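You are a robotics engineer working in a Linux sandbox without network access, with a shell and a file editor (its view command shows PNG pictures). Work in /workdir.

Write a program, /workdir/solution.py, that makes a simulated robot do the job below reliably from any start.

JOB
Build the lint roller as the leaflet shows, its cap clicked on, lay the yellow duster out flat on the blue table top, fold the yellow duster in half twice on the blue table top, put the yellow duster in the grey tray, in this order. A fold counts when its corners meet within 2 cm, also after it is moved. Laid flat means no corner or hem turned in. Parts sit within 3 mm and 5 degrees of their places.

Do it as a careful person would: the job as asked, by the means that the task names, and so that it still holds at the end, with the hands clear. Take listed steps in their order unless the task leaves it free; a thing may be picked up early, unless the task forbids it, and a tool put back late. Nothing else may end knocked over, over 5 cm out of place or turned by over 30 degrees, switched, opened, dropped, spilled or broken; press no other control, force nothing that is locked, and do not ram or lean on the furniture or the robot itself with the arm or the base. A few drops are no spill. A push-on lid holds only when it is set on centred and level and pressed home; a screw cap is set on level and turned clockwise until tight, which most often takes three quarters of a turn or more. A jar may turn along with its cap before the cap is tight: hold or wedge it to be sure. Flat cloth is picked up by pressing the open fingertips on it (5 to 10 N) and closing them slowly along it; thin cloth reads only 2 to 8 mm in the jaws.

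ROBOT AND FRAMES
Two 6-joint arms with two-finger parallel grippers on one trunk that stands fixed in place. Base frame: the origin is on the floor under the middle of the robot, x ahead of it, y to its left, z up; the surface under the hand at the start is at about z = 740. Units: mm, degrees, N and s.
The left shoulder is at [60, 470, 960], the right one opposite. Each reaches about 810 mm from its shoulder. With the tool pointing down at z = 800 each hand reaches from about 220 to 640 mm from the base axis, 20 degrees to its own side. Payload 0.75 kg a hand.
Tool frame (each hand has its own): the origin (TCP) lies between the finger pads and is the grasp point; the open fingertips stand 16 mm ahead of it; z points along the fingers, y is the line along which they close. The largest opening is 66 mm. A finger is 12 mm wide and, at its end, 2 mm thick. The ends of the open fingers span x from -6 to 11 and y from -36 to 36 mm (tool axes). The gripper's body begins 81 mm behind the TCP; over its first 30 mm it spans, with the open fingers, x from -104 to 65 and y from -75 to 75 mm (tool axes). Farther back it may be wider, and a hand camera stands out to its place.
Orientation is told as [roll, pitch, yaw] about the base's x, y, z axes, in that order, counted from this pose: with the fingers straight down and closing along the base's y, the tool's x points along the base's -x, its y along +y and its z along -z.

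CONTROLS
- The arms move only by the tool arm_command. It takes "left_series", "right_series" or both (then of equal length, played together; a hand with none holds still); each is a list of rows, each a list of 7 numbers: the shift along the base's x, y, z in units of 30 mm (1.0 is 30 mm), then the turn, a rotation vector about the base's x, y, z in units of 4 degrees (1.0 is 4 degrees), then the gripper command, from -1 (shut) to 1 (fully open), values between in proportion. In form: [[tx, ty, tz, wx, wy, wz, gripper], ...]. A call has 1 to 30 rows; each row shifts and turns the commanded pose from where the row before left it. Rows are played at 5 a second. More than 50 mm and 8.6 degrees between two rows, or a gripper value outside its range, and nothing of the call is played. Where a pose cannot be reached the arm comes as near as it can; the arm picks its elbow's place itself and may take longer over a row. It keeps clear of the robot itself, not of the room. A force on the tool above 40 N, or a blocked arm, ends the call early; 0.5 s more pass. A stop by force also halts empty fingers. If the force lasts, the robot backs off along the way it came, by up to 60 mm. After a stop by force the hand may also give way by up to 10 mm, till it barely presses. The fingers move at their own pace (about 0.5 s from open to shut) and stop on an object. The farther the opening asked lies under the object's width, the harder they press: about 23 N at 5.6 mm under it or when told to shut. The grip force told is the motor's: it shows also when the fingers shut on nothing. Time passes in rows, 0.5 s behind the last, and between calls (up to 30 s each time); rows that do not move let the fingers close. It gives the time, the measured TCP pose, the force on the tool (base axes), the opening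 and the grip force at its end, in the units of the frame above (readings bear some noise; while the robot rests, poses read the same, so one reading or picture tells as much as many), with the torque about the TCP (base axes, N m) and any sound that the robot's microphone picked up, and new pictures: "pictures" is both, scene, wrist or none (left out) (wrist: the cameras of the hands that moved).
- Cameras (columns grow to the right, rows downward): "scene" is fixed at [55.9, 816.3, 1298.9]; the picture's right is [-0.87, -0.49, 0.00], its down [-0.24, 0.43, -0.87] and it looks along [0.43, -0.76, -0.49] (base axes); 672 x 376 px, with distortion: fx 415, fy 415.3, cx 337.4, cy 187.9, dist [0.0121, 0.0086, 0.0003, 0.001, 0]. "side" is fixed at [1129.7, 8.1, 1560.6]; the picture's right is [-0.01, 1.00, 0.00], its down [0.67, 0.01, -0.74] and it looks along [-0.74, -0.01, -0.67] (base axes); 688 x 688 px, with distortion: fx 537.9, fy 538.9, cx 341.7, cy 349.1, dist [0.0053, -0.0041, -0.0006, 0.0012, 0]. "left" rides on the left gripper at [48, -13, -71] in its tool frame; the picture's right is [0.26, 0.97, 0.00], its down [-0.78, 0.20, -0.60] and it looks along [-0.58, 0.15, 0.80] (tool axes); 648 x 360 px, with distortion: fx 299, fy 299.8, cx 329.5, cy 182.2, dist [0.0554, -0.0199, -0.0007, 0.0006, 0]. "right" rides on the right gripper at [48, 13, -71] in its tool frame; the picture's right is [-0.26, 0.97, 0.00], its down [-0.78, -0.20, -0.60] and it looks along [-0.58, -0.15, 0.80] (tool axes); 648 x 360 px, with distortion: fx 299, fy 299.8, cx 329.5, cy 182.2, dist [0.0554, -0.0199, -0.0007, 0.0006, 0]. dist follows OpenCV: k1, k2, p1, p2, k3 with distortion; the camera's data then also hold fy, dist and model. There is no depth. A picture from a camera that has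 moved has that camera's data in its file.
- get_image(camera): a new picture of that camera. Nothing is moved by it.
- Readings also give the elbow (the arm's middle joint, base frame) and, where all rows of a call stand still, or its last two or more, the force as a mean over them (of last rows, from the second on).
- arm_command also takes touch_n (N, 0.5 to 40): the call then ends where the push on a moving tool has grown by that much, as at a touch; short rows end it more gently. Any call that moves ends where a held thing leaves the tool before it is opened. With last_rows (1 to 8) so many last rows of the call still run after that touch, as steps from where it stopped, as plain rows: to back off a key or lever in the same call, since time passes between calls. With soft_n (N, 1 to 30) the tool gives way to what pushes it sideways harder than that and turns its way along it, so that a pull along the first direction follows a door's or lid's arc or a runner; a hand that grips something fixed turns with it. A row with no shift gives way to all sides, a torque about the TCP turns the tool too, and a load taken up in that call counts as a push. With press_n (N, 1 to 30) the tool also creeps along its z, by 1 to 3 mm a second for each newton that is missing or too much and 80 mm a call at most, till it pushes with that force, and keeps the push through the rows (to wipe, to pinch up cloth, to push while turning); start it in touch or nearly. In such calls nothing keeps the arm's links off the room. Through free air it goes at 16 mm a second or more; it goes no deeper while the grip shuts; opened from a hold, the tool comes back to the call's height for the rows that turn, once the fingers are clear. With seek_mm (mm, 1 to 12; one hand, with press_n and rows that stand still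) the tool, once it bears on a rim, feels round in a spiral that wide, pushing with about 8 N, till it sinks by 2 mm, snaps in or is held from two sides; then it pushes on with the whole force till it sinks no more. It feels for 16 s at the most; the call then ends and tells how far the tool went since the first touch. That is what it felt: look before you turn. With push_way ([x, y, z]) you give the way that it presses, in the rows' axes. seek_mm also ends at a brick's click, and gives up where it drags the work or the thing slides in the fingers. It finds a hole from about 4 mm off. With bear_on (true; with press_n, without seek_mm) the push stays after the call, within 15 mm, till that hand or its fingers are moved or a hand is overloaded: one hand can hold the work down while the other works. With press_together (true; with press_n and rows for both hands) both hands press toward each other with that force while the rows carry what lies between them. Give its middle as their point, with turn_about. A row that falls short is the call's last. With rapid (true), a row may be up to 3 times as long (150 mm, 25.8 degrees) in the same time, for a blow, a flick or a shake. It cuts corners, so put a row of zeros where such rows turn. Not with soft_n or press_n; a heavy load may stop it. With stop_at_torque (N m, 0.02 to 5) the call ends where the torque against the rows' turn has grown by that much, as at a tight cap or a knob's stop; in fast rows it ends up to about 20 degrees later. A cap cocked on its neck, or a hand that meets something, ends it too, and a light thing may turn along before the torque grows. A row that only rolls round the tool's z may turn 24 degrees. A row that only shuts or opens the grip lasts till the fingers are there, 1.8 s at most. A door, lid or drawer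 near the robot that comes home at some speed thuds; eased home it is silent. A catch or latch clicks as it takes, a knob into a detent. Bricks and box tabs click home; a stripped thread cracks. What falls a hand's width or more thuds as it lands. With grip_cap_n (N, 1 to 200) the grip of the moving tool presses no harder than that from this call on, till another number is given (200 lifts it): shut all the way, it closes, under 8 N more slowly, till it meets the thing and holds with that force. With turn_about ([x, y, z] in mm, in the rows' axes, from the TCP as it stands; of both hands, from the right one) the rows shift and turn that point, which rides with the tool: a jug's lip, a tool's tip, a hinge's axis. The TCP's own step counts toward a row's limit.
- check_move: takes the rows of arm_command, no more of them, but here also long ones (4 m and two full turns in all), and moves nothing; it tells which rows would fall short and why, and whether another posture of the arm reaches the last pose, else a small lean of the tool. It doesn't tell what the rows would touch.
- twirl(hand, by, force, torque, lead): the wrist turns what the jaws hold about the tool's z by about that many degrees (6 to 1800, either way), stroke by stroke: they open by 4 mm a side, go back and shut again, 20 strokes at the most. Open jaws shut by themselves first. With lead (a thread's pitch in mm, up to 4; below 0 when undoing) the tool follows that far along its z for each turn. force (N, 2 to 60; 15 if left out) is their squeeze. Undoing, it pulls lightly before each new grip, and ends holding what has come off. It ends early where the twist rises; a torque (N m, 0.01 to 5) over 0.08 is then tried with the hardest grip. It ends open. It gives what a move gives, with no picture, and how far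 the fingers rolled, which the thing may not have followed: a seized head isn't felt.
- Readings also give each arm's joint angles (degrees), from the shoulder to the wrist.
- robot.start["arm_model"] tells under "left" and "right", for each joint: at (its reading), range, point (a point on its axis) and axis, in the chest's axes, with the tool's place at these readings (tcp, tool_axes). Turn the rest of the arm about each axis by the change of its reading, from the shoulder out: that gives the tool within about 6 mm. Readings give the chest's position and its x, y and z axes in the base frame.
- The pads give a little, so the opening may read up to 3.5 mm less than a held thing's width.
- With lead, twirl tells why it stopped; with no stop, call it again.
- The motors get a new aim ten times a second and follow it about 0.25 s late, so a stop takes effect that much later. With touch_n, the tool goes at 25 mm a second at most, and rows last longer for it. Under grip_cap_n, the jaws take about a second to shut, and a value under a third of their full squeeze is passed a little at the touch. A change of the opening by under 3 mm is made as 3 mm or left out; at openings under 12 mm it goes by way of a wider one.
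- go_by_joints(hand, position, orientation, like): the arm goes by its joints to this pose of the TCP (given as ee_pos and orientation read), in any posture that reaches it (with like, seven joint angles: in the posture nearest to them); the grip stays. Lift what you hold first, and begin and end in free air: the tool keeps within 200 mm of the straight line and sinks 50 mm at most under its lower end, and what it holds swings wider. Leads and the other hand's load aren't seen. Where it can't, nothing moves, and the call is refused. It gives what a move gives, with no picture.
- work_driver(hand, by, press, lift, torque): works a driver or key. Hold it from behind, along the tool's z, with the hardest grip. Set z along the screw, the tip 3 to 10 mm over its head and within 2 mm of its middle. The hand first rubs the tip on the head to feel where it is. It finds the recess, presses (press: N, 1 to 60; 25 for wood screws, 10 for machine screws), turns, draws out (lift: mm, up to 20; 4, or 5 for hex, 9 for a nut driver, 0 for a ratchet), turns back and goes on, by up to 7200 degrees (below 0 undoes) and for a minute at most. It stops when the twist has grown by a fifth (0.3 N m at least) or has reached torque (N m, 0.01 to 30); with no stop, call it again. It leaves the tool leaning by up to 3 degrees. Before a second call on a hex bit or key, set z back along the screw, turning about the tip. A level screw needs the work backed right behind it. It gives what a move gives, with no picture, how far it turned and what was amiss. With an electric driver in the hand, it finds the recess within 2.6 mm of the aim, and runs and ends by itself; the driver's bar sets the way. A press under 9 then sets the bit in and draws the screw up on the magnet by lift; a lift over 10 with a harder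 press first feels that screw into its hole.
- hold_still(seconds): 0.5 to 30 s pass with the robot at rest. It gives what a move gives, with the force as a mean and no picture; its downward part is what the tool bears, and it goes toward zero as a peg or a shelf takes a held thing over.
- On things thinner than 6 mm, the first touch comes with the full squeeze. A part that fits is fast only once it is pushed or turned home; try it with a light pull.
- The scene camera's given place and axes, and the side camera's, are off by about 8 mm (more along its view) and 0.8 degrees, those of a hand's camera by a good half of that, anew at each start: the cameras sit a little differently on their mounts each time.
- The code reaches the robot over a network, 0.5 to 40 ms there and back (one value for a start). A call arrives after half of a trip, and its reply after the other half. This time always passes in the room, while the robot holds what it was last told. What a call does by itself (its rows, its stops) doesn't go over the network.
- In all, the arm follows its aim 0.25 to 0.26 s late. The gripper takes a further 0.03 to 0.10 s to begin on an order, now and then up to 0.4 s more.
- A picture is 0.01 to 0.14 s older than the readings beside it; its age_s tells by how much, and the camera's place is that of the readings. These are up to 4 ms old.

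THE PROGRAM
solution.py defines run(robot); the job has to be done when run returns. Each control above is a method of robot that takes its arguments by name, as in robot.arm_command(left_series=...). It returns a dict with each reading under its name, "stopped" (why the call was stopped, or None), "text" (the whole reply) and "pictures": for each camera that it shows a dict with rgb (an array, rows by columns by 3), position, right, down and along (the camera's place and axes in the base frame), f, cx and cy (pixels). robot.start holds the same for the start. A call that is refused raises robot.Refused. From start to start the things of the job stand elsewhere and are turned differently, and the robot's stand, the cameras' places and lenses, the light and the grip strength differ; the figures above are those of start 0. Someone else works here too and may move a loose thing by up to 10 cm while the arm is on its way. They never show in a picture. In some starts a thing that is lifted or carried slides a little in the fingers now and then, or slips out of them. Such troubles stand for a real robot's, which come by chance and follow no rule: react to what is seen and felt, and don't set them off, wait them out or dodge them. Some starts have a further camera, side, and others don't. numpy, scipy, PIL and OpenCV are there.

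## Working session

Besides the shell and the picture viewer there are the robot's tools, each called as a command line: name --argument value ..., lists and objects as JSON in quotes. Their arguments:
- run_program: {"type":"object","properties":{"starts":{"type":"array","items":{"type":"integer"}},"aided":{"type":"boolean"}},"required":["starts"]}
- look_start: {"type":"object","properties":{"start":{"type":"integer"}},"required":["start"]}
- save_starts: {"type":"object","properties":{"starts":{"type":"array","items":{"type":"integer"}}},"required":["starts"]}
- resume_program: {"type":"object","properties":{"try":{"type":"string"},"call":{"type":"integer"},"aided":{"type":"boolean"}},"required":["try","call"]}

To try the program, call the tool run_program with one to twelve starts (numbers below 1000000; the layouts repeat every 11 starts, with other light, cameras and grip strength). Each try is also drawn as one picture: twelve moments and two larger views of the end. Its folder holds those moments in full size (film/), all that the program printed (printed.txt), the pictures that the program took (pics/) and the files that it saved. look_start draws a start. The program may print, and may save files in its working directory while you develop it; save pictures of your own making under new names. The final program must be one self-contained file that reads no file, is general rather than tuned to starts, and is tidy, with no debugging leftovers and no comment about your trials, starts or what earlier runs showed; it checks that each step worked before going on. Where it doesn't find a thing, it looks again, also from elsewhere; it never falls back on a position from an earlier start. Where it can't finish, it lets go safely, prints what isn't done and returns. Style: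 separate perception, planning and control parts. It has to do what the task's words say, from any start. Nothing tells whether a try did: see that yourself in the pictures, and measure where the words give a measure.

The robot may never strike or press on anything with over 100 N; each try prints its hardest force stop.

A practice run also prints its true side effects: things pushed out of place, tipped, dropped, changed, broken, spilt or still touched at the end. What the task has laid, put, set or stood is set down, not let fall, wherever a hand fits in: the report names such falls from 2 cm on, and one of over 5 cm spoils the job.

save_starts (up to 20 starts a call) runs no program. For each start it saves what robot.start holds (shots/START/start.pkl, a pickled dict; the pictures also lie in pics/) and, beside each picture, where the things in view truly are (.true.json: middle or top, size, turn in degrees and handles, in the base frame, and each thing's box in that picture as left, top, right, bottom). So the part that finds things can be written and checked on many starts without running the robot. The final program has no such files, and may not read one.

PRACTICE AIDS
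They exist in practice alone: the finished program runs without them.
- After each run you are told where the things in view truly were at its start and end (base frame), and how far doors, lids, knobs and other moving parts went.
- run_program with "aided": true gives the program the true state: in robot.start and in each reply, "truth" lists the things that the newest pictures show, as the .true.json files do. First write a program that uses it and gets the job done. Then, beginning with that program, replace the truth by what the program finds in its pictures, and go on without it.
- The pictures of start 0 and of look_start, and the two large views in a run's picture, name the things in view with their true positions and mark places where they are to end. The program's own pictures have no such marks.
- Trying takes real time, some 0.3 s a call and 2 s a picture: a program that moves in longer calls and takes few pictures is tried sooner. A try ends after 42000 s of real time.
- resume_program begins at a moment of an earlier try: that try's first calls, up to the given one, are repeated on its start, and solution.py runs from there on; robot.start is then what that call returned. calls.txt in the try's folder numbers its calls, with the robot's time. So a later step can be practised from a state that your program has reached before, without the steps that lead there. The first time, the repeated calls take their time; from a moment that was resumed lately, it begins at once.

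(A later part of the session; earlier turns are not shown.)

```bash
cd /workdir && cat src/j_folding.py
```

```text
# ======================================================================================
# The job: folding the duster and putting it away
# ======================================================================================

# The way on which a carried edge comes down: how far short of its place, and how high.
LANDING = [(-105, 124), (-69, 104), (-33, 64), (-15, 36), (0, SWEEP_HEIGHT)]
# The outer one of the carried layers is to end this far short of the far edge, since the inner one ends ahead of it.
LAGS = {1: 0, 2: 2}
# How far within the outline the hem of one of two or of four layers may lie.
STRAYS = {2: 14, 4: 19}
# With less time than this left, a fold that is not quite even is kept rather than begun anew.
TIME_FOR_DUSTER = 3600


def look_at_rectangle(rig, centre, size, z=CLOTH_Z):
    """The corners of the duster, which has to lie near a place as a rectangle of a given length and width."""
    aheads = (-130, 0, 130) if size[0] > 200 else (-70, 70)
    cloth = look_over(rig, "right", [centre + [ahead, 0] for ahead in aheads], 15, z)
    corners = cloth.corners()
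    errors = np.sort(sides_of(corners))[::-1] - np.repeat(size, 2)
    c=duster(rig,tag=f'RECT {size} sides {sides_of(corners)} faults {np.array(rim_faults(cloth,corners))}'); note('GAPS',np.sort(norm(c[:,None,:2]-c[None,:,:2])[np.triu_indices(4,1)]).round()) #D
    if errors.max() > 22 or errors.min() < -13:
        raise Setback("the duster doesn't lie as it should")
    return corners


def check_layers(rig, corners, way, layers):
    """Look closely whether all layers meet at that corner of the folded duster which lies farthest along a way."""
    corner, ways = corner_of(corners, way)
    for view in gaze(rig, "right", [corner + 28 * sum(ways) + [-22, 7]], 230, 15):
        seen = find_corner(view, corner, ways, CLOTH_Z + layers)
        fault = unevenness(view, corner if seen is None else seen, ways, STRAYS[layers], CLOTH_Z + layers)
        note('=CHECK',layers,round(1000*fault),corner,seen); gaps(rig,'check') #D
        if fault > 0.025 and rig.time_left() > TIME_FOR_DUSTER:
            raise Setback("the duster's corners don't meet")


def see_corner(rig, hand, guess, ways, **options):
    """Where a hand's camera shows a corner of the duster whose sides run two given ways."""
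    corner = find_corner(rig.look(hand, **options), guess, ways)
    note('  corner',hand,guess,corner) #D
    if corner is None:
        raise Setback("a corner of the duster doesn't show")
    return corner


def stance_at(rig, hand, edge, inward, layers, azimuth, lean=0):
    pose = plan_edge_grip(rig.scene, rig.arms[hand], edge, inward, layers, azimuth, lean)
    if pose is None:
        raise Setback("there is no room to take the duster's edge")
    return pose


def draw_ahead(rig, line, inward):
    """Slide an edge away from the robot's base until the hands can take it. Returns by how much."""
    shift = too_near_by(line) * inward
    if norm(shift) > 8:
        poses = {hand: stance_at(rig, hand, line.end(hand) + DRAW_DEPTH * inward, inward, 1, line.azimuth(hand), line.lean(hand))
                 for hand in HANDS}
        for hand in HANDS:
            rig.travel(hand, backed_off(poses[hand], 42), opening=PINCH_OPENING)
        touch_down(rig, poses)
        rig.move_all({hand: rig.pose(hand).shifted(at_height(shift + 10 * inward, 0)) for hand in HANDS}, 4, **PRESS)
        rig.move_all({hand: backed_off(rig.pose(hand), 50) for hand in HANDS}, 10)
        park(rig, ["left"])
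        duster(rig,tag='drawn ahead') #D
    return shift


def take_corner(rig, hand, corner, line, inward, layers):
    """Take a corner of the edge that runs along a line, with a flap between the fingers.

    Returns the flap's length, or None if that doesn't show, and the corner's distance to the side.
    Only an upright finger gets under all the layers.
    """
    ways = inward, -SIDES[hand] * toward(line.angle)

    def plan():
        return stance_at(rig, hand, corner + MARGINS[layers][hand] * ways[1], inward, layers, line.azimuth(hand))

    rig.travel(hand, backed_off(plan(), 42), opening=EDGE_OPENINGS[layers])
    corner = see_corner(rig, hand, corner, ways)
    touch_down(rig, {hand: plan()}, 10)
    level(rig, hand)
    corner = see_corner(rig, hand, corner, ways, **FIRM_PRESS)
    margin = (rig.tips(hand)[:2] - corner) @ ways[1]
    o0=(np.array(ways) @ (rig.tips(hand)[:2] + EDGE_OPENINGS[layers] / 2 * inward - corner)).round(1); t0=rig.tips(hand); duster(rig,tag=f'pressed {rig.tips(hand)}') #D
    gather(rig, {hand: scooping(rig.pose(hand), inward, layers)}, FIRM_PRESS)
    t1=rig.tips(hand) #D
    check_hold(rig, [hand])
    # The right hand comes first, and then leans away for both.
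    axes = tool_axes(line.azimuth(hand), sum(map(line.lean, HANDS)) * (hand == "right"))
    rig.lead({hand: [Pose(at_height(rig.tips(hand)[:2] - 4 * inward, TABLE_Z + 7), axes)]}, 4)
    red = find_line(rig.look(hand), rig.tips(hand)[:2], inward, np.arange(18, 54, 0.5), CLOTH_Z + 2 * layers)
    tips=rig.tips(hand)[:2]; c=duster(rig,tag=f'shut {rig.tips(hand)}'); note('  =FLAP',hand,o0,'seen',red and round(LINE_SPACING-red),LAST[0],'w',rig.width(hand),'h',round(rig.tips(hand)[2]-740),'moved',(np.array(ways)@(t1-t0)[:2]).round(),'rel',[np.r_[np.array(ways)@(p[:2]-tips),p[2]-rig.tips(hand)[2]].round().tolist() for p in c if norm(p[:2]-tips)<70]) #D
    return None if red is None else LINE_SPACING - red, margin


def take_edge(rig, ends, layers):
    """Take the duster's near edge at both its ends. Returns the line that the hands hold, their flaps and their margins."""
    edge = line_through(ends)
    inward = toward(edge.angle - 90)
    shift = draw_ahead(rig, grip_line(ends, MARGINS[layers]), inward)
    line = grip_line(ends, MARGINS[layers]).shifted(shift)
    flaps, margins = {}, {}
    flaps["right"], margins["right"] = take_corner(rig, "right", ends["right"] + shift, line, inward, layers)
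    # Raising a flap draws the edge's other end along.
    drawn = rig.tips("right")[:2] - line.end("right") - FLAPS[layers] * inward - 8 * toward(line.angle)
    flaps["left"], margins["left"] = take_corner(rig, "left", ends["left"] + shift + drawn, line, inward, layers)
    span = CLOTH_SIZE / layers - sum(margins.values()) - 4 * layers
    return Line(line_between(rig).centre, edge.angle, span), flaps, margins


def see_far_edge(rig, ends):
    """Where the cameras show the ends of the edge that lies ahead of the hands, given roughly; or None."""
    way, across = toward(line_through(ends).angle - 90), toward(line_through(ends).angle)
    seen = {hand: find_corner(rig.look(hand), ends[hand], (-way, -side * across)) for hand, side in SIDES.items()}
    note('  far corner',*ends.values(),'->',*seen.values()) #D
    shifts = [seen[hand] - ends[hand] for hand in HANDS if seen[hand] is not None]
    return {hand: ends[hand] + shifts[0] if seen[hand] is None else seen[hand] for hand in HANDS} if shifts else None


def land(rig, ends, flaps, margins, span):
    """Bring the carried edge down toward the far edge, whose ends are roughly known. Returns them as seen."""
    seen = None
    for step in LANDING + LANDING[-1:]:
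        if rig.tips("left")[2] > TABLE_Z + 85:
            seen = see_far_edge(rig, seen or ends) or seen
        elif seen is None:
            raise Setback("the duster's far edge doesn't show")
        goal = landing_line(seen or ends, flaps, margins, span)
        rig.lead(goal.stops(toward(goal.angle - 90), [step]), 8, rest=0)
    duster(rig,tag=f'landed {rig.tips("left")} {rig.tips("right")} {goal.end("left")} {goal.end("right")}') #D
    check_hold(rig)
    return seen


def lay_on(rig, ends, flaps, margins, span, layers):
    """Land the carried edge until the red line behind the fingers shows that it will meet the far edge. Returns that edge."""
    expected = {hand: LINE_SPACING - flaps[hand] + np.arange(-19, 19.1, 0.5) for hand in HANDS}
    for tolerance in (5, 6.5, 8):
        ends = land(rig, ends, flaps, margins, span)
        way, misses = toward(line_through(ends).angle - 90), []
        for hand in HANDS:
            red = find_line(rig.look(hand), rig.tips(hand)[:2], -way, expected[hand], CLOTH_Z + 4 * layers)
            note('  =RED',hand,red,LAST[0],'flap',round(flaps[hand],1),'miss',None if red is None else round(LINE_SPACING-red-(ends[hand]-rig.tips(hand)[:2])@way,1),'lat') #D
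            if red is not None:
                flaps = {**flaps, hand: LINE_SPACING - red + LAGS[layers]}
            misses.append(flaps[hand] - (ends[hand] - rig.tips(hand)[:2]) @ way)
        if np.abs(misses).max() < tolerance:
            return line_through(ends)
        rig.lead(line_between(rig).stops(way, LANDING[::-1]), 10)
    raise Setback("the duster's edges don't meet")


def iron(rig, stops, way):
    """Stroke the cloth flat along a way: one fingertip of each hand holds it while the other slides off its edge."""
    poses = {hand: tips_at(place.p, heeled(way, 3) @ place.R) for hand, place in stops.items()}
    rig.move_all({hand: pose.shifted(45 * UP) for hand, pose in poses.items()}, rest=3, opening=SHUT)
    touch_down(rig, poses)
    rig.move_all({hand: rig.pose(hand).shifted(at_height(25 * way, 0)) for hand in stops}, 2,
                 rest=0, opening=50, gradually=True, **PRESS)
    note(f'  ironed {[rig.tips(h) for h in stops]}') #D
    unload(rig, stops, PRESS)
    bring_to_height(rig, stops, 60)
    gaps(rig,'=IRON') #D


def fold(rig, centre, layers):
    """Carry the near edge of the duster over onto its far edge. Returns the middle of the folded duster."""
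    corners = look_at_rectangle(rig, centre, (CLOTH_SIZE, CLOTH_SIZE / layers))
    line, flaps, margins = take_edge(rig, end_of(corners, -side_along(corners, toward(0))), layers)
    # The duster is first drawn toward the robot, which brings its far edge within easy reach.
    way = toward(line.angle - 90)
    height, _ = plan_draw_back(rig.scene, rig.arms, line, way)
    back, far = ((x - line.centre[0]) / way[0] for x in (DRAW_BACK, FAR_EDGES[height]))
    rig.lead(line.stops(way, [(0, 45), (-15, 110), (back, height), (far - 205, 122)]), 12)
    check_hold(rig)
    line = line._replace(span=min(line.span, line_between(rig).span + 1))
    ends = {hand: line.end(hand) + (far - 10) * way + side * margins[hand] * toward(line.angle) for hand, side in SIDES.items()}
    checkpoint(rig,f'upright{layers}'); note(line,flaps,margins,ends,height); duster(rig,tag='upright') #D
    edge = lay_on(rig, ends, {hand: (flaps[hand] or FLAPS[layers]) + 4 for hand in HANDS}, margins, line.span, layers)
    way = toward(edge.angle - 90)
    sweep_off(rig, HANDS, way, 46, 20)
    gaps(rig,'=SWEPT') #D
    for inset in (12, 24):
        stops = edge._replace(span=edge.span - 2 * inset).stops(way, [(-42, 3)])
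        iron(rig, {hand: stops[hand][0] for hand in HANDS}, way)
    park(rig)
    return edge.centre - CLOTH_SIZE / 4 * way


def turn_strip(rig, centre):
    """Slide the once folded duster round on the table until it points away from the robot. Returns its middle."""
    corners = look_at_rectangle(rig, centre, (CLOTH_SIZE, CLOTH_SIZE / 2))
    for side in SIDES.values():
        check_layers(rig, corners, toward(45 * side), 2)
    plan = plan_turn(rig.scene, rig.arms, Line(corners.mean(0), heading(side_along(corners, toward(90))), CLOTH_SIZE))
    if plan is None:
        raise Setback("there is no room to turn the duster")
    centre, stops = plan
    note('turn to',centre,round(LAST[0])) #D
    poses = {hand: within_reach(rig.arms[hand], *stops[hand][0]) for hand in HANDS}
    for hand in HANDS:
        rig.travel(hand, backed_off(poses[hand], 42), opening=SHUT)
    touch_down(rig, poses)
    rig.lead({hand: stops[hand][1:] for hand in HANDS}, 6, rest=0, **PRESS)
    duster(rig,tag='turned') #D
    unload(rig, HANDS, PRESS)
    bring_to_height(rig, HANDS, 45)
    park(rig, HANDS[::-1])
    return centre


def sweep_off(rig, hands, way, opening, length, floor=TABLE_Z):
    """Let go of the standing flaps, and sweep them down over a length along a way."""
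    starts = {hand: Pose(at_height(rig.tips(hand), floor + SWEEP_HEIGHT), rig.pose(hand).R) for hand in hands}
    rig.move_all({hand: rig.pose(hand).shifted(at_height(opening / 2 * way, 0)) for hand in hands}, 3,
                 rest=0, opening=opening, gradually=True)
    for ahead in opening / 2 + np.arange(10, length + 1, 10):
        rig.lead({hand: [starts[hand].shifted(at_height(ahead * way, 0))] for hand in hands}, 4, rest=0)
    rig.move_all({hand: rig.pose(hand).shifted(50 * UP) for hand in hands}, 10, rest=0)


def slide(rig, stops):
    """Press on the folded duster with both fingertips of the right hand, and lead them through some stops."""
    pose = tips_at(*stops[0])
    rig.travel("right", backed_off(pose, 50), opening=OPEN)
    touch_down(rig, {"right": pose}, 14)
    for rest_of_way in (stops[1:], stops[-1:]):
        rig.lead({"right": rest_of_way}, 5, rest=0, **PRESS)
    rig.look('right',**PRESS); note('  corner slid',rig.tips('right'),stops[-1].p); gaps(rig,'slid') #D
    unload(rig, ["right"], PRESS)
    bring_to_height(rig, ["right"], 60)


def look_at_packet(rig, centre, floor=TABLE_Z):
    """The corners of the twice folded duster."""
    return look_at_rectangle(rig, centre, (CLOTH_SIZE / 2,) * 2, floor + 7)


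def turn_packet(rig, centre, goal, way):
    """Slide the folded duster to a place, and turn it so that its last fold, which faces the robot, faces a given way."""
    corners = look_at_packet(rig, centre)
    check_layers(rig, corners, toward(45), 4)
    centre, turn = corners.mean(0), wrap(heading(way) - heading(side_along(corners, toward(180))))
    slide(rig, [stop(*centre + share * (goal - centre), TABLE_Z + 5, 20 + (share - 0.5) * turn) for share in np.linspace(0, 1, 5)])


def take_packet(rig, centre, way):
    """Take the folded duster by its last fold, which faces a given way and holds all its layers."""
    for least in (4.6, 4.2, 3.8, 2.0, 2.0):
        corners = look_at_packet(rig, centre)
        inward = unit(side_along(corners, -way))
        pose = stance_at(rig, "right", corners[np.argsort(corners @ inward)[:2]].mean(0), inward, 4, heading(inward) - 90)
        rig.travel("right", pose.shifted(50 * UP), opening=EDGE_OPENINGS[4])
        touch_down(rig, {"right": pose}, 16)
        level(rig, "right")
        rig.look('right',**FIRM_PRESS) #D
        gather(rig, {"right": scooping(rig.pose("right"), inward, 4)}, FIRM_PRESS)
        rig.look('right'); gaps(rig,f'scooped {rig.width("right")}') #D
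        # A thin grip holds only the outer layer, and would draw it off the others.
        if least < rig.width("right") < 20:
            return
        release(rig, ["right"])
    raise Setback("the folded duster can't be picked up")


def square_up(rig, way):
    """Slide the folded duster, corners first, along a way into the tray's corner, whose walls push its layers even."""
    middle = rig.scene.tray.p[:2]
    corners = look_at_packet(rig, middle, TRAY_FLOOR)
    note('INTRAY',(corners-middle).round().tolist()); gaps(rig,'=IN') #D
    if not rig.scene.in_tray(corners, 0):
        raise Setback("the duster doesn't lie within the tray")
    slide(rig, squaring(corners, middle, way))
    cloth = look_over(rig, "right", [middle + [ahead, 30] for ahead in (-70, 40)], 15, TRAY_FLOOR + 12)
    note('  corner area',cloth.area/175**2,np.abs(cloth.rim-middle).max(0)); closeup(rig,'=END') #D
    if not rig.scene.in_tray(cloth.rim, -15):
        raise Setback("the duster doesn't lie within the tray")


def put_in_tray(rig, centre):
    """Draw the folded duster in over the tray's wall; the less it is bent on its way, the less its layers shift."""
    locate_tray(rig)
    middle, (ahead, left) = rig.scene.tray.p[:2], rig.scene.tray.R[:2, :2].T
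    turn_packet(rig, centre, middle + 275 * left, -left)
    take_packet(rig, middle + 275 * left, -left)
    first, last = rig.tips("right")[:2], middle - (CLOTH_SIZE / 4 - FLAPS[4] + 12) * left
    rig.lead({"right": [stop(*place, TABLE_Z + height, heading(ahead)) for place, height in (
        (first - 12 * left, 25), (first - 40 * left, 49), (last + 110 * left, 46), (last + 60 * left, 37), (last, 20))]}, 10)
    check_hold(rig, ["right"])
    gaps(rig,'in') #D
    release(rig, ["right"])
    square_up(rig, unit(left - ahead))


# ======================================================================================
# The job as a whole
# ======================================================================================

STEPS = ("build the lint roller", "lay the duster out flat", "fold the duster twice", "put the duster in the tray")


def do_job(rig):
    """Does the job, and yields from time to time how many of its steps stand done."""
    survey(rig)
    checkpoint(rig,'survey') #D
    build_roller(rig)
    for _ in range(20):
        yield 1
        try:
            locate_tray(rig)
            centre = Spreading(rig).run()
            checkpoint(rig,'flat'); note(centre) #D
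            yield 2
            centre = fold(rig, centre, 1)
            checkpoint(rig,'fold1'); note(centre) #D
            centre = turn_strip(rig, centre)
            checkpoint(rig,'turned'); note(centre) #D
            centre = fold(rig, centre, 2)
            checkpoint(rig,'fold2'); note(centre) #D
            yield 3
            put_in_tray(rig, centre)
            yield 4
            return
        except Setback as setback:
            print(f"Spreading the duster anew: {setback}.")
            clear_hands(rig)
    raise Failure("the duster keeps going astray")


def run(robot):
    rig, done = Rig(robot), 0
    try:
        for done in do_job(rig):
            continue
    except (Failure, Setback, robot.Refused) as reason:
        print(f"Giving up: {reason}. Not done: {'; '.join(STEPS[done:])}.")
    if rig.held[BUILDER] is not None:
        let_go(rig)
    clear_hands(rig)
```

```bash
cd /workdir && cat src/i_duster.py
```

```text
# ======================================================================================
# The job: handling the duster
# ======================================================================================

PRESS = {"press_n": 8, "push_way": [0.0, 0.0, -1.0]}
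FIRM_PRESS = {**PRESS, "press_n": 14}
# While they press, the fingertips creep away from the shoulder by about this much for each newton.
CREEP = 0.55
# Once they slide, they creep by this share of that again.
SLIDING_CREEP = 0.7


def stop(x, y, z, azimuth=0.0, lean=0.0):
    return Pose(np.array([x, y, z], float), tool_axes(azimuth, lean))


def gaze(rig, hand, targets, distance, azimuth):
    """Views of those points of the table that the hand can look at."""
    views = []
    for target in targets:
        pose = plan_gaze(rig.scene, rig.arms[hand], target, distance, azimuth)
        if pose is None: note('no gaze',hand,target) #D
        if pose is not None:
            rig.travel(hand, pose, opening=OPEN)
            views.append(rig.look(hand))
            views[-1].mask(rig.scene.blocks())
    return views


def look_over(rig, hand, targets, azimuth, z=CLOTH_Z):
    """The duster's silhouette, from views of the targets or else of the whole table."""
    if rig.time_left() < 0:
        raise Failure("the time is up")
    views = gaze(rig, hand, targets, 400, azimuth)
    cloth = Silhouette(views, *CLOTH_AREA, 2.0, z)
    if cloth.area < 3000:
        views += gaze(rig, hand, [(x, -SIDES[hand] * y) for y in (0, 350) for x in (260, 400, 540)], 400, azimuth)
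        cloth = Silhouette(views, *CLOTH_AREA, 2.0, z)
    show(cloth,'over') #D
    if cloth.area < 3000:
        raise Setback("the duster isn't in sight")
    return cloth


def holds_cloth(rig, hand):
    return rig.openings[hand] == SHUT and rig.width(hand) > 0.5


def check_hold(rig, hands=HANDS):
    if not all(holds_cloth(rig, hand) for hand in hands):
        note('LOST',[rig.width(h) for h in hands]) #D
        raise Setback("the duster has slipped out of the fingers")


def line_between(rig):
    return line_through({hand: rig.tips(hand) for hand in HANDS})


def creep(rig, hand, press):
    """How far a press on the table drives a hand's fingertips away from its shoulder."""
    return at_height(CREEP * press["press_n"] * toward(rig.arms[hand].outward(rig.tips(hand))), 0)


def touch_down(rig, poses, rise=8):
    """Bring the fingertips from just above down on the cloth; from the given rise on, they feel their way."""
    poses = {hand: pose.shifted(rise * UP - creep(rig, hand, PRESS) / 2) for hand, pose in poses.items()}
    for more in (16, 4):
        rig.move_all({hand: pose.shifted(more * UP) for hand, pose in poses.items()}, 8, rest=0)
    for hand, pose in poses.items():
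        rig.settle(hand, pose, 1.5, 3)
    rig.grip(poses, None, 8 + rise // 4, grip_cap_n=200, **PRESS)


def rolled(pose, by):
    """A pose turned about the level line that runs between its fingertips."""
    return tips_at(pose.to_world(TIPS), rot(by * unit(np.cross(pose.R[:, 1], UP))) @ pose.R)


def level(rig, hand):
    """Press firmly, and roll the hand until both its fingertips bear."""
    rig.play({hand: [rig.pose(hand).shifted(creep(rig, hand, PRESS) - creep(rig, hand, FIRM_PRESS))]}, 4, **FIRM_PRESS)
    roll = 0.0
    log=[] #D
    for _ in range(8):
        torque = rig.torque(hand) @ unit(np.cross(rig.pose(hand).R[:, 1], UP))
        log.append(f'{np.degrees(np.arcsin(rig.pose(hand).R[2,1])):.1f}:{torque*100:.0f}') #D
        if abs(torque) < (0.16 if abs(roll) != 0.2 else 0.25):
            break
        roll = np.sign(torque) * (max(abs(roll) / 2, 0.2) if roll * torque < 0 else abs(roll) or 0.8)
        rig.play({hand: [rolled(rig.pose(hand), roll)]}, 2, **FIRM_PRESS)
    note('level',hand,' '.join(log)) #D


def gather(rig, paths, press=PRESS):
    """Close the pressing fingertips along the cloth while the hands follow their paths, and take the press off them."""
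    paths = {hand: [pose.shifted(-min(k / 6, 1) * SLIDING_CREEP * creep(rig, hand, press)) for k, pose in enumerate(path, 1)]
             for hand, path in paths.items()}
    stopped = rig.play(paths, 0, SHUT, gradually=True, **press)
    rig.grip(paths, SHUT, 4 if stopped else 2)
    note('  gathered',[rig.width(h) for h in paths],[rig.tips(h) for h in paths]) #D
    unload(rig, paths, press)


def unload(rig, hands, press):
    """Raise pressing fingertips just off the table, without letting them slide as the arms relax."""
    places = {hand: rig.tips(hand) for hand in hands}
    for _ in range(4):
        rig.move_all({hand: rig.pose(hand).shifted(at_height(places[hand] - rig.tips(hand), 6) + creep(rig, hand, press) / 4)
                      for hand in hands}, rest=0)


def pinch(rig, hand, pose):
    """Pinch up a pleat of cloth. Returns whether the fingers hold it."""
    rig.travel(hand, pose.shifted(45 * UP), opening=PINCH_OPENING)
    touch_down(rig, {hand: pose})
    a=rig.pose(hand); f=rig.force(hand)[2] #D
    gather(rig, {hand: [rig.pose(hand)] * 12})
    note('pinch',hand,pose.to_world(TIPS)[:2],'az',round(wrap(heading(pose.R[:,1])-90)),'lean',round(lean_of(pose)),a.p-pose.p,'F',f,'w',rig.width(hand)) #D
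    return holds_cloth(rig, hand)


def take_tip(rig, hand, tip, way, azimuths=None, reach=60):
    """Look closely for a tip of the duster that points a given way, within some reach of a place, and pinch it."""
    arm = rig.arms[hand]
    outward = arm.outward(tip)
    for attempt in range(3):
        targets = [tip - 20 * way + ahead * toward(outward) for ahead in (-35, 35)]
        near = Silhouette(gaze(rig, hand, targets, 240, outward), tip - 120, tip + 120, 1.0)
        rim = near.rim[near.sure & (norm(near.rim - tip) < reach)]
        if not len(rim):
            show(near,'nothing') #D
            break
        tip = rim[(rim @ way).argmax()]
        pose = plan_pinch(rig.scene, arm, near, tip - 10 * attempt * way,
                          outward + np.arange(-110, 111, 10) if azimuths is None else azimuths)
        show(near,'near',[tip]+([] if pose is None else [pose.to_world(TIPS+[0,y,0])[:2] for y in (-23,23)])) #D
        if pose is None:
            break
        if pinch(rig, hand, pose):
            return
    note('take_tip failed',hand) #D
    raise Setback("a tip of the duster can't be pinched")


def release(rig, hands, opening=PINCH_OPENING):
    """Open the fingers slowly and draw them off the cloth."""
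    rig.grip(hands, opening, 1 + int(opening / 6.5), gradually=True)
    rig.move_all({hand: backed_off(rig.pose(hand), 80) for hand in hands}, 12)


def bring_to_height(rig, hands, height):
    rig.lead({hand: [Pose(at_height(rig.tips(hand), TABLE_Z + height), rig.pose(hand).R)] for hand in hands}, 15)


def clear_hands(rig):
    """Set down what the hands still hold of the duster, and take them out of the way."""
    holding_hands = [hand for hand in HANDS if holds_cloth(rig, hand)]
    if holding_hands:
        bring_to_height(rig, holding_hands, 45)
        release(rig, holding_hands)
    park(rig, sorted(HANDS, key=lambda hand: -rig.tips(hand)[2]))


def tauten(rig, most):
    """Move the hands apart until the cloth pulls at them. Returns the span at which it is just straight."""
    pulls = []
    while line_between(rig).span < most:
        along = at_height(toward(line_between(rig).angle), 0)
        rig.play({hand: [rig.pose(hand).shifted(4 * side * along)] for hand, side in SIDES.items()}, 0)
        check_hold(rig)
        pulls.append((rig.force("right") - rig.force("left")) @ along / 2)
        if len(pulls) > 2 and pulls[-1] > min(pulls[1:]) + 3 or len(pulls) > 60:
            break
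    note('  pulls',round(line_between(rig).span),np.array(pulls[-12:])) #D
    return line_between(rig).span - 6


# ======================================================================================
# The job: spreading the duster
# ======================================================================================

class Spreading:
    """Brings the duster from a heap to lie flat.

    The tail of a cloth that was hung up and then drawn out along the table is one of its corners,
    and the hem across from one that is held straight hangs free. So each grip leads to a better one.
    """

    # The hands' azimuths under each grip. The second one untwists the corner that the left hand holds.
    BY_TIPS = {"left": -25, "right": 25}
    BY_CORNERS = {"left": -135, "right": 25}
    BY_HEM = {"left": -90, "right": 90}

    def __init__(self, rig):
        self.rig = rig
        self.ground = plan_ground(rig.scene)
        self.near, self.middle = max(self.ground.near, EASY_NEAR) - 14, self.ground.middle
        self.azimuths = self.BY_TIPS

    def both(self, *places, tilt=0):
        """Lead both hands through places: how far from the near side, at which height, how far apart."""
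        def stop_for(hand, x, z, span):
            across, rise = span * toward(tilt)
            return stop(self.near + x, self.middle + SIDES[hand] * across / 2, TABLE_Z + z + (0.35 - SIDES[hand] / 2) * rise,
                        self.azimuths[hand], leans_apart(span)[0] if self.azimuths == self.BY_HEM else 0)

        places = np.vstack([places[:1]] + [np.linspace(a, b, 4)[1:] for a, b in zip(places, places[1:])])
        stops = {hand: [stop_for(hand, *place) for place in places] for hand in HANDS}
        stops["left"] = [given_room(self.rig.scene, self.rig.arms["left"], place, np.array([0, -1, 0]))
                         for place in stops["left"]]
        self.rig.lead(stops)
        check_hold(self.rig)

    def hang_up(self):
        """Lift the duster clear of the table and straighten it between the hands. Returns their span."""
        span = np.clip(line_between(self.rig).span - 15, 210, 290 if self.azimuths == self.BY_HEM else 230)
        bring_to_height(self.rig, HANDS, 140)
        self.both((150, 280, span), (150, 390, span))
        span=tauten(self.rig, 375); duster(self.rig,tag=f'taut {span:.0f}'); return span #D
        return tauten(self.rig, 375)

    def look(self, *aheads):
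        return look_over(self.rig, "right", [(self.near + ahead, self.middle - 20) for ahead in aheads], 15)

    def take_heap(self):
        """Take the duster by the right hand at the first of its tips that can be pinched."""
        for turn in (0, 60, -60, 130, -130):
            heap = self.look(70, 210, 350)
            way = toward(self.rig.arms["right"].outward(heap.centre()) + 180 + turn)
            tip, reach = heap.tip(way), 60
            if heap.area > CLOTH_SIZE ** 2 / 3.5:
                # Hung up by a corner, an open duster would roll up into a rope.
                tip, reach = max(heap.rim[np.abs(norm(heap.rim - tip) - 115) < 5], key=way.dot), 15
            try:
                return take_tip(self.rig, "right", tip, way, reach=reach)
            except Setback:
                continue
        raise Setback("the duster can't be picked up")

    def draw_out(self):
        """Draw the duster out to the right by the right hand, and give its tail to the left hand."""
        rig, x, y = self.rig, self.near + 110, max(self.middle, -90)
        # A thick pleat holds several layers, and less of the duster hangs from it.
        for length in (270, 160, 60) if rig.width("right") < 4.8 else (190, 110, 40):
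            bring_to_height(rig, ["right"], 210)
            rig.lead({"right": [stop(x, y, 1130, 50), stop(x, y + 90, 1240, 55)]}, 35, rest=4)
            duster(rig,tag='hang') #D
            rig.lead({"right": [stop(x, y + 150, 1205, 55), stop(x, y + 60, 1060, 50), stop(x, y - 0.4 * length, 920, 45),
                                stop(x, y - length, 830, 45)]})
            duster(rig,tag=f'drawn {length}') #D
            check_hold(rig, ["right"])
            strip = look_over(rig, "left", [(x, y + 160), (x, y + 20)], -80)
            hold = rig.tips("right")[:2]
            tail = strip.rim[(norm(strip.rim - hold) * (strip.rim[:, 1] > hold[1])).argmax()]
            try:
                return take_tip(rig, "left", tail, unit(tail - hold))
            except Setback:
                park(rig, ["left"])
        raise Setback("the duster's tail can't be pinched")

    def take_tail(self, span):
        """Draw the duster out toward the robot and give its tail to the right hand."""
        slack = np.clip(span - 60, 220, 280)
        self.both((350, 375, span), (320, 290, span), (195, 135, span), (90, 60, slack), (34, 18, slack))
        duster(self.rig,tag='toward') #D
        release(self.rig, ["right"])
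        take_tip(self.rig, "right", self.look(170, 310).tip(toward(-10)), toward(-10))
        self.azimuths = self.BY_CORNERS

    def lay_free_hem(self, span):
        """Lay the lower part of the duster out on the near side, and let go of it."""
        if self.azimuths == self.BY_CORNERS:
            # Tilted, the duster lets its turned-in sides fall open.
            self.both((150, 390, span - 8), tilt=32)
            self.rig.grip(HANDS, None, 3)
            self.both((150, 390, span))
        self.both((-5, 355, span), (10, 335, span), (110, 295, span), (190, 262, span), (290, 165, span),
                  (280, 100, 250), (260, 22, 250))
        duster(self.rig,tag='away') #D
        release(self.rig, HANDS)
        park(self.rig, ["left"])

    def near_tips(self, cloth):
        tips = {hand: cloth.tip(toward(180 - 45 * side)) for hand, side in SIDES.items()}
        note('area',round(cloth.area/350**2,2),' hem',*tips.values(),round(line_through(tips).span)) #D
        if not 270 < line_through(tips).span < 385 or cloth.area < CLOTH_SIZE ** 2 / 3:
            raise Setback("the duster's hem doesn't lie open")
        return tips

    def take_hem(self, tips):
        """Pinch the duster's two near corners."""
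        line = line_through(tips)
        for hand in HANDS[::-1]:
            take_tip(self.rig, hand, tips[hand], toward(line.angle + 90 - 45 * SIDES[hand]), np.array([line.inward(hand)]))
        self.azimuths = self.BY_HEM

    def lay_flat(self, tips):
        """Take the near hem by its very edge, lift the duster, and lay it out toward the robot."""
        rig = self.rig
        span = take_edge(rig, tips, 1)[0].span
        self.azimuths = self.BY_HEM
        bring_to_height(rig, HANDS, 140)
        nearer = max(EASY_NEAR - self.ground.near, 0)
        self.both((150, 280, span), (150, 400, span), *[(ahead - nearer, height, span) for ahead, height in (
            (375, 368), (385, 336), (377, 315), (335, 275), (215, 135), (120, 58), (65, 25))])
        # Near the robot's base, the hands lean away from it.
        rig.lead({hand: [Pose(np.array([self.ground.near + FLAPS[1], self.middle + side * span / 2, TABLE_Z + SWEEP_HEIGHT]),
                              rot([0, 0.65 * nearer, 0]) @ tool_axes(-90 * side, 0))] for hand, side in SIDES.items()}, 10)
        duster(rig,tag='laid') #D
        sweep_off(rig, HANDS, toward(180), 26, 30)
        rig.move_all({hand: rig.pose(hand).shifted([50, 0, 30]) for hand in HANDS}, rest=0)
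        park(rig, ["left"])

    def is_flat(self, cloth):
        corners = cloth.corners()
        cut, stray = rim_faults(cloth, corners)
        duster(self.rig,tag=f'FLAT? sides {sides_of(corners)} cut {cut:.1f} stray {stray:.1f} area {cloth.area/350**2:.3f}') #D
        return np.abs(sides_of(corners) - CLOTH_SIZE - 3).max() < 13 and cut < 12 and stray < 9

    def run(self):
        """Returns the middle of the flat duster."""
        self.take_heap()
        self.draw_out()
        self.take_tail(self.hang_up())
        patience = 4
        while patience > 0:
            span, patience = self.hang_up(), patience - 1
            if span > 355:
                self.take_tail(span)
                continue
            self.lay_free_hem(span)
            tips = self.near_tips(self.look(80, 210))
            if abs(line_through(tips).span - CLOTH_SIZE) < 13:
                patience += 0.7
                self.lay_flat(tips)
                cloth = self.look(40, 175, 310)
                if self.is_flat(cloth):
                    return cloth.centre()
                tips = self.near_tips(cloth)
            self.take_hem(tips)
        raise Setback("the duster doesn't come to lie flat")
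```

```bash
cd /workdir && cat src/d_cloth.py src/f_control.py src/g_survey.py; sed -n 1,30p src/a_geometry.py; sed -n 232,244p src/a_geometry.py; sed -n 40,100p src/b_vision.py
```

```text
# ======================================================================================
# Perception: the duster
# ======================================================================================

CLOTH_SIZE = 350.0
CLOTH_Z = TABLE_Z + 1.5
CLOTH_AREA = (150, -660), (790, 440)
# Red lines divide the duster into six strips each way.
LINE_SPACING = CLOTH_SIZE / 6


class Silhouette:
    """Where the views show the duster over the table; what any of them shows bare is left out."""

    def __init__(self, views, low, high, pitch, z=CLOTH_Z):
        grid = level_grid(low, high, z, pitch)
        self.low, self.pitch = grid[0, 0, :2], pitch
        cloth, bare = np.zeros((2, *grid.shape[:2]), np.float32)
        for view in views:
            pixels, yellow = view.project(grid), view.colours["yellow"]
            cloth = np.maximum(cloth, view.sample(yellow * view.free, pixels))
            bare = np.maximum(bare, view.sample((1 - yellow) * view.free * np.maximum(
                view.colours["table"], view.colours["lit"]), pixels))
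        mask = cv2.morphologyEx(((cloth > 0.5) & (bare < 0.5)).astype(np.uint8), cv2.MORPH_OPEN, np.ones((2, 2)))
        contours = cv2.findContours(mask, cv2.RETR_EXTERNAL, cv2.CHAIN_APPROX_NONE)[0]
        contour = max(contours, key=cv2.contourArea, default=np.zeros((1, 1, 2), np.int32))
        self.mask = cv2.drawContours(np.zeros_like(mask), [contour], 0, 1, -1)
        self.depth = pitch * (cv2.distanceTransform(self.mask, cv2.DIST_L2, 5) - 0.5)
        self.area = pitch ** 2 * cv2.contourArea(contour)
        columns, rows = contour[:, 0].T
        self.rim = grid[rows, columns, :2]
        # Where the rim has no bare table next to it, the duster may go on out of sight.
        size = 2 * int(np.ceil(5 / pitch)) + 1
        self.sure = cv2.dilate(bare, np.ones((size, size), np.uint8))[rows, columns] > 0.5
        self.views,self.grid=views,grid #D

    def inside(self, points):
        """How far the points lie within the rim."""
        cells = ((points - self.low) / self.pitch).astype(np.float32).reshape(len(points), -1, 2)
        return cv2.remap(self.depth, cells[..., 1], cells[..., 0], cv2.INTER_LINEAR).reshape(points.shape[:-1])

    def centre(self):
        return self.low + self.pitch * np.argwhere(self.mask).mean(0)

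    def tip(self, way):
        """The point of the rim that lies farthest along a direction."""
        return self.rim[(self.rim @ way).argmax()]

    def corners(self):
        """The corners, counterclockwise, of the four straight lines that fit the rim best."""
        corners = cv2.boxPoints(cv2.minAreaRect(self.rim.astype(np.float32))).astype(float)
        corners = corners[np.argsort([heading(corner - corners.mean(0)) for corner in corners])]
        for reach in (25, 10, 5):
            lines = []
            for a, b in zip(corners, np.roll(corners, -1, 0)):
                share = (self.rim - a) @ (b - a) / norm(b - a) ** 2
                points = self.rim[self.sure & (distance_to_segment(self.rim, a, b) < reach) & (np.abs(share - 0.5) < 0.46)]
                points = points if len(points) > 10 else np.array([a, b])
                dx, dy, x, y = cv2.fitLine(points.astype(np.float32), cv2.DIST_HUBER, 1.0, 0.01, 0.01).ravel()
                lines.append([dy, -dx, dx * y - dy * x])
            meets = np.cross(np.roll(lines, 1, 0), lines)
            if np.abs(meets[:, 2]).min() < 0.5:
                break
            corners = meets[:, :2] / meets[:, 2:]
        return corners


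def sides_of(corners):
    return norm(np.roll(corners, -1, 0) - corners)


def rim_faults(silhouette, corners):
    """How far the worst corner is cut off, and how far the rim strays from the sides between the corners."""
    rim = silhouette.rim[silhouette.sure]
    stray = np.min([distance_to_segment(rim, a, b) for a, b in zip(corners, np.roll(corners, -1, 0))], 0)
    return max(norm(rim - corner).min() for corner in corners), np.percentile(stray, 99)


def side_along(corners, direction):
    """The side of a rectangle, as a vector, that points most nearly in a direction."""
    return max(np.roll(corners, -1, 0) - corners, key=lambda side: unit(side) @ direction)


def corner_of(corners, direction):
    """The corner of a rectangle that lies farthest along a direction, and the ways in which its sides run from it."""
    corner, after, _, before = np.roll(corners, -(corners @ direction).argmax(), 0)
    return corner, (unit(after - corner), unit(before - corner))


def cloth_pixels(view, place, azimuth, alongs, acrosses, z):
    """The pixels of a grid on the cloth round a place: rows along the azimuth, columns across it."""
    points = place + alongs[:, None, None] * toward(azimuth) + acrosses[:, None] * toward(azimuth + 90)
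    return view.project(np.insert(points, 2, z, 2))


def find_edge(view, place, azimuth, z):
    """How far from a place, along the azimuth, the duster begins; None if that doesn't show."""
    alongs = np.arange(-45, 20, 0.5)
    pixels = cloth_pixels(view, place, azimuth, alongs, np.arange(-12.0, 13), z)
    yellow = view.colours["yellow"] * np.maximum(view.free, view.colours["lit"])
    steps = view.sample(yellow - (1 - yellow) * np.maximum(view.free, view.colours["table"]), pixels).mean(1)
    edge = np.cumsum(steps).argmin()
    return alongs[edge] if steps[:edge].sum() < -5 and steps[edge:].sum() > 10 else None


def find_corner(view, guess, ways, z=CLOTH_Z + 2):
    """The duster's corner near a guessed place, from which its sides run two given ways; None if it doesn't show."""
    def fit(start):
        edges = [find_edge(view, start + 12 * a + 16 * b, heading(a), z) for a, b in (ways, ways[::-1])]
        return None if None in edges else start + sum((12 + edge) * way for edge, way in zip(edges, ways))

    for shift in sorted(product((0, 22, -22), repeat=2), key=norm):
        corner = fit(guess + np.array(shift) @ ways)
        if corner is not None:
            better = fit(corner)
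            return corner if better is None else better
    return None


def unevenness(view, corner, ways, margin, z):
    """How clearly a hem or a pleat shows in the plain square at the duster's corner, more than a margin within its edges."""
    spans = np.arange(0.0, 55)
    pixels = view.project(np.insert(corner + spans[:, None, None] * ways[0] + spans[:, None] * ways[1], 2, z, 2))
    green = np.log(view.sample(view.smooth[..., 1], pixels) + 8)
    ridges = np.abs(cv2.GaussianBlur(green, (0, 0), 3.5) - cv2.GaussianBlur(green, (0, 0), 1))
    ridges *= cv2.erode(view.sample(view.free.astype(np.float32), pixels), np.ones((13, 13)))
    ridges = np.sort(ridges[margin:41, margin:41], None)
    return ridges[-20:].mean() - 2 * np.median(ridges)


def find_line(view, place, way, alongs, z=CLOTH_Z):
    """At which of some distances from a place a red line crosses a given way on the duster; None if none shows."""
    redness = np.log((view.smooth[..., 0] + 8) / (view.smooth[..., 1] + 8))
    pixels = [np.hstack([cloth_pixels(view, place, heading(way), alongs + side + more, np.arange(-24.0, 25, 1 + more // 50), z)
                         for more in (0, LINE_SPACING)]) for side in (0, -5, 5)]
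    here, *beside = (view.sample(redness, p) for p in pixels)
    weight = np.min([view.sample(view.colours["yellow"] * view.free, p) for p in pixels], 0)
    ridge = (here - 0.25 * np.min(beside, 0) - 0.75 * np.max(beside, 0)) * weight
    strength = np.convolve(ridge.sum(1) / np.maximum(weight.sum(1), 10), np.ones(5) / 5, "same")
    LAST[0]=round(strength.max(),3) #D
    return alongs[strength.argmax()] if strength.max() > 0.02 else None


# ======================================================================================
# Control
# ======================================================================================

# The real time, in seconds, that the job may take.
TIME_LIMIT = 38000


class Rig:
    """Moves the hands to true poses and takes their pictures.

    Every move starts from where the tool is read to be, so the joints' lag never adds up.
    """

    # How far the command of each joint must turn back before friction lets the joint follow.
    DEAD_BAND = np.array([0.6, 0.9, 0.9, 0.1, 0.1, 0.1])

    def __init__(self, robot):
        self.robot, self.reply = robot, robot.start
        self.arms = {hand: Arm(hand) for hand in HANDS}
        self.openings = {hand: OPEN if self.width(hand) > 60 else SHUT for hand in HANDS}
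        self.ways = {hand: np.zeros(6) for hand in HANDS}
        self.held = dict.fromkeys(HANDS)
        self.heard = []
        self.scene = Scene()
        self.deadline = time.time() + TIME_LIMIT

    def time_left(self):
        return self.deadline - time.time()

    def pose(self, hand):
        return self.arms[hand].corrected(*self.arms[hand].reading(self.reply))

    def tips(self, hand):
        return self.pose(hand).to_world(TIPS)

    def width(self, hand):
        return self.reply[hand + "_grip_width"]

    def force(self, hand):
        return np.array(self.reply.get(hand + "_mean force", self.reply[hand + "_force"]))

    def torque(self, hand):
        return np.array(self.reply[hand + "_ft_torque"])

    def _rows(self, hand, path, count, opening, gradually):
        arm = self.arms[hand]
        angles = [arm.joints(pose) - arm.offsets for pose in [self.pose(hand)] + list(path)]
        told, first_ways, turning = [arm.pose(angles[0])], self.ways[hand], angles[0]
        for q in angles[1:]:
            moved = np.abs(q - turning) > 0.04
            self.ways[hand] = np.where(moved, np.sign(q - turning), self.ways[hand])
            turning = np.where(moved, q, turning)
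            told.append(arm.pose(q + (self.ways[hand] - first_ways) * self.DEAD_BAND / 2))
        told += told[-1:] * (count - len(path))
        last = self.openings[hand] = self.openings[hand] if opening is None else opening
        first = np.clip(self.width(hand), SHUT, OPEN) if gradually else last
        return np.array([np.r_[(b.p - a.p) / 30, rotvec(b.R @ a.R.T) / 4, width / 33 - 1]
                         for a, b, width in zip(told, told[1:], np.linspace(first, last, count))])

    def play(self, paths, rest=1, opening=None, gradually=False, **options):
        """Lead the hands along their paths, one pose a row. Returns why it was stopped, if it was.

        The fingers go to the opening at once, or gradually over all the rows.
        """
        count = max(map(len, paths.values())) + rest
        rows = {hand: self._rows(hand, path, count, opening, gradually) for hand, path in paths.items()}
        # Rows that are longer than the robot takes are split.
        parts = 1 + int(max(max(norm(r[:, :3]).max() / 1.62, norm(r[:, 3:6]).max() / 2.1) for r in rows.values()))
        rows = {hand: np.repeat(r / np.r_[[parts] * 6, 1], parts, 0).tolist() for hand, r in rows.items()}
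        for first in range(0, count * parts, 30):
            series = {hand + "_series": r[first:first + 30] for hand, r in rows.items()}
            self.reply = self.robot.arm_command(**series, **options)
            self.heard.append(str(self.reply.get("heard", "")))
            if self.reply["stopped"]:
                break
        self.scene.arms = {hand: arm.capsules(self.pose(hand)) for hand, arm in self.arms.items()}
        return self.reply["stopped"]

    def move_all(self, goals, pace=40.0, **options):
        return self.play({hand: straight(self.pose(hand), goal, pace) for hand, goal in goals.items()}, **options)

    def move(self, hand, goal, pace=40.0, **options):
        return self.move_all({hand: goal}, pace, **options)

    def shift(self, hand, by, **options):
        return self.move(hand, self.pose(hand).shifted(by), **options)

    def grip(self, hands, opening, rest=2, **options):
        return self.play(dict.fromkeys(hands, []), rest, opening, **options)

    def travel(self, hand, goal, **options):
        """Go to a pose that may be far off, clear of the things on the table. Returns why it was stopped, if it was."""
        arm, held = self.arms[hand], self.held[hand]
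        points = hand_points(arm, self.width(hand), held)
        for _ in range(3):
            path = plan_route(self.scene, arm, self.pose(hand), goal, points, 28.0 if held else 38.0)
            stopped = self.play({hand: path}, **options)
            if stopped or norm(self.pose(hand).p - goal.p) < 35:
                break
            note('travel short',hand,self.pose(hand).p,goal.p) #D
        return stopped

    def lead(self, stops, pace=25.0, **options):
        """Lead the tips of one or both hands in step through their stops."""
        paths = plan_lead(self.arms, {hand: self.pose(hand) for hand in stops}, stops, pace)
        r=self.play(paths, **options) #D
        for h in stops: #D
            if norm(self.tips(h)-stops[h][-1].p)>22: note('SHORT',h,self.tips(h),stops[h][-1].p) #D
        return r #D
        return self.play(paths, **options)

    def settle(self, hand, goal, within=1.0, tries=8):
        """Take up the joints' friction until the tool is at the goal."""
        for _ in range(tries):
            step = self.pose(hand).step_to(goal)
            if norm(step[:3]) < within and norm(step[3:]) < within:
                return
            self.move(hand, goal, rest=0)

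    def look(self, hand, **options):
        """A picture of the hand's camera, once the arm is at rest."""
        self.play({hand: []}, pictures="wrist", **options)
        return View(self.arms[hand], self.reply["pictures"][hand], self.reply)


# ======================================================================================
# The job: looking round
# ======================================================================================

def looking(x, y, z, azimuth, lean):
    return Pose(np.array([x, y, z], float), tool_axes(azimuth, lean))


PARKED = {"left": looking(300, 470, 1080, 0, 0), "right": looking(300, -440, 1080, 0, 0)}
PART_VIEWS = {
    "left": [looking(330, 240, 1080, 0, 0), looking(370, 170, 1050, -10, -19), looking(320, 100, 1040, -50, -8),
             looking(370, 120, 1050, 55, -5), looking(370, 290, 1070, 0, -24), looking(380, 400, 1060, -25, -20),
             looking(430, 420, 1050, -95, 0), looking(280, 360, 1040, -15, 12)],
    "right": [looking(340, 0, 1050, 75, 15), looking(410, 0, 1010, 95, 18), looking(300, -20, 1010, 95, 5),
              looking(330, -60, 1060, 30, 5)],
}
TRAY_VIEWS = [looking(380, -300, 1080, 0, -15), looking(380, -420, 1080, 0, -20), looking(400, -280, 1070, -70, -10)]
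SECOND_TRAY_VIEWS = [looking(430, -520, 1080, -40, -10), looking(470, -330, 1080, 0, 0), looking(400, -200, 1080, 0, -15)]
SECOND_VIEWS = [looking(450, 330, 1060, 0, -15), looking(430, 130, 1050, -30, 0), looking(330, 330, 1050, -100, -15),
                looking(330, 150, 1050, 70, -15), looking(350, 60, 1030, -60, 0)]


def tour(rig, hand, poses):
    views = []
    for pose in poses:
        rig.travel(hand, pose)
        views.append(rig.look(hand))
    return views


def park(rig, hands=HANDS):
    """Take the hands out of the way; one that the other arm has held up goes on afterward."""
    for hand in 2 * list(hands):
        if norm(rig.pose(hand).p - PARKED[hand].p) > 45 or rig.openings[hand] != OPEN:
            rig.travel(hand, PARKED[hand], opening=OPEN)


def locate_tray(rig):
    """Find the tray where it stands now."""
    views = []
    for poses in (TRAY_VIEWS, SECOND_TRAY_VIEWS):
        views += tour(rig, "right", poses)
        tray = find_tray(views)
        if tray is not None:
            note('tray',tray.p,round(heading(tray.R[:,0]))) #D
            rig.scene.tray = tray
            return
    if rig.scene.tray is None:
        raise Failure("can't find the tray")


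def survey(rig):
    """Calibrate the arms and their cameras, and find everything on the table."""
    scene = rig.scene
    tray_views = tour(rig, "right", TRAY_VIEWS)
    views = tour(rig, "left", PART_VIEWS["left"])
    rig.travel("left", PARKED["left"])
    views += tour(rig, "right", PART_VIEWS["right"])
    rig.travel("right", PARKED["right"])
    for arm in rig.arms.values():
        if not any(calibrate_mount(view) for view in tray_views + views if view.arm is arm):
            print(f"The {arm.hand} camera keeps its nominal place: the fingers don't show well.")
    for view in tray_views + views:
        view.refresh()
    sightings = {name: find_parts(views, name, *PARTS_AREA, spread=(10, 10, 10, 3, 3, 1)) for name in LOOKS}
    if min(map(len, sightings.values())) < 2:
        views += tour(rig, "left", SECOND_VIEWS)
        sightings = {name: find_parts(views, name, *PARTS_AREA, spread=(10, 10, 10, 3, 3, 1)) for name in LOOKS}
    if not sightings["stand"]:
        raise Failure("can't find the roller's handle")
    scene.bodies = calibrate_joints(rig.arms.values(), {name: pairs for name, pairs in sightings.items() if pairs})
    for view in tray_views + views:
        view.refresh()
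    scene.leaflet, scene.tray = find_leaflet(views), find_tray(tray_views)
    scene.front = find_table_front(tray_views + views)
"""Build a lint roller, then spread a duster, fold it twice and put it in a tray.

The program has five parts: geometry, perception, planning, control and the job.
Lengths are in mm and angles in degrees, in the robot's base frame unless told otherwise.
"""
import time
from collections import namedtuple
from copy import copy
from functools import cache
from itertools import product

import cv2
import numpy as np
from scipy.optimize import least_squares
from scipy.spatial.transform import Rotation

# ======================================================================================
# Geometry
# ======================================================================================

TABLE_Z = 740.0
HANDS = ("left", "right")
OPEN, SHUT = 66.0, 0.0
UP = np.array([0.0, 0.0, 1.0])
TOOL_DOWN = np.diag([-1.0, 1.0, -1.0])
TIPS = np.array([3.9, 0.0, 15.4])


class Failure(Exception):
    """A step of the job can't be done."""
SHAPES["stand"] = Shape(SHAPES["holder"].prisms + SHAPES["handle"].prisms, SHAPES["handle"].circles)
PARTS = ("ring", "drum", "roll", "cap", "cover")

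# A body's pose has its origin in the middle of its foot and its z along its axis.
Body = namedtuple("Body", "name pose")


def height_of(name):
    return SHAPES[name].prisms[-1][2]


def radius_of(name):
    return max(prism[0] for prism in SHAPES[name].prisms)
        """Take the arm's newest calibration over."""
        self.tool = self.arm.corrected(self.q, self.told, self.play)
        self.camera = self.tool @ self.arm.mount
        self.free = np.zeros(self.rgb.shape[:2], bool)
        self.free[4:-3, 3:-3] = True
        self.mask_fingers(self.tool, self.opening)

    def mask(self, blocks):
        """Leave out the pixels that convex blocks cover."""
        mask = np.zeros(self.free.shape, np.uint8)
        for block in blocks:
            ahead = block[self.camera.to_local(block)[:, 2] > 5]
            if len(ahead) >= 3:
                corners = np.clip(self.project(ahead), -4e3, 4e3)
                cv2.fillConvexPoly(mask, cv2.convexHull(corners.astype(np.int32)), 1)
        self.free &= cv2.dilate(mask, np.ones((7, 7), np.uint8)) == 0

    def mask_fingers(self, tool, opening):
        self.mask([tool.to_world(block) for block in finger_blocks(opening)])

    def project(self, points, camera=None):
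        local = (camera or self.camera).to_local(points)
        depth = np.maximum(local[..., 2], 1e-2)
        x, y = local[..., 0] / depth, local[..., 1] / depth
        k1, k2, p1, p2, k3 = self.distortion
        r2 = np.minimum(x * x + y * y, 1.8)
        gain = 1 + r2 * (k1 + r2 * (k2 + r2 * k3))
        xy = np.clip(x * y, -1, 1)
        u = x * gain + 2 * p1 * xy + p2 * (r2 + 2 * np.minimum(x * x, 2))
        v = y * gain + 2 * p2 * xy + p1 * (r2 + 2 * np.minimum(y * y, 2))
        return np.stack([u, v], -1) * np.diag(self.matrix)[:2] + self.matrix[:2, 2]

    def rays(self, pixels):
        flat = cv2.undistortPoints(np.asarray(pixels, float).reshape(-1, 1, 2), self.matrix, self.distortion)
        return unit(np.column_stack([flat.reshape(-1, 2), np.ones(len(flat))]) @ self.camera.R.T)

    def on_level(self, pixels, z):
        """Where the pixels' rays meet the level z."""
        rays = self.rays(pixels)
        return self.camera.p + rays * ((z - self.camera.p[2]) / np.minimum(rays[:, 2], -0.05))[:, None]

    def sample(self, image, pixels):
        """The image's values at the pixels (rows by columns by 2), zero outside."""
        pixels = np.clip(pixels, -50, 2000).astype(np.float32)
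        return cv2.remap(image, pixels[..., 0], pixels[..., 1], cv2.INTER_LINEAR)

    def shows(self, pixels):
        column, row = np.clip(np.round(pixels), 0, np.array(self.free.shape[::-1]) - 1).astype(int).T
        return self.free[row, column].T

    @property
    def colours(self):
        """How well each pixel fits each of the colours of the job, from 0 to 1."""
        if not hasattr(self, "_colours"):
            red, green, blue = np.moveaxis(np.log(self.smooth + 8), 2, 0)
            light, cool = (red + green + blue) / 3, blue - red
            table = self.free & (cool > 0.15) & (blue > green + 0.05) & (light > 3.9)
            if table.sum() > 2000:
                # Under a blue cast, grey things look bluish too, but less so than the table.
                table &= cool > np.percentile(cool[table], 88) - 0.16
                light, cool = light - np.median(light[table]), cool - np.median(cool[table])
```

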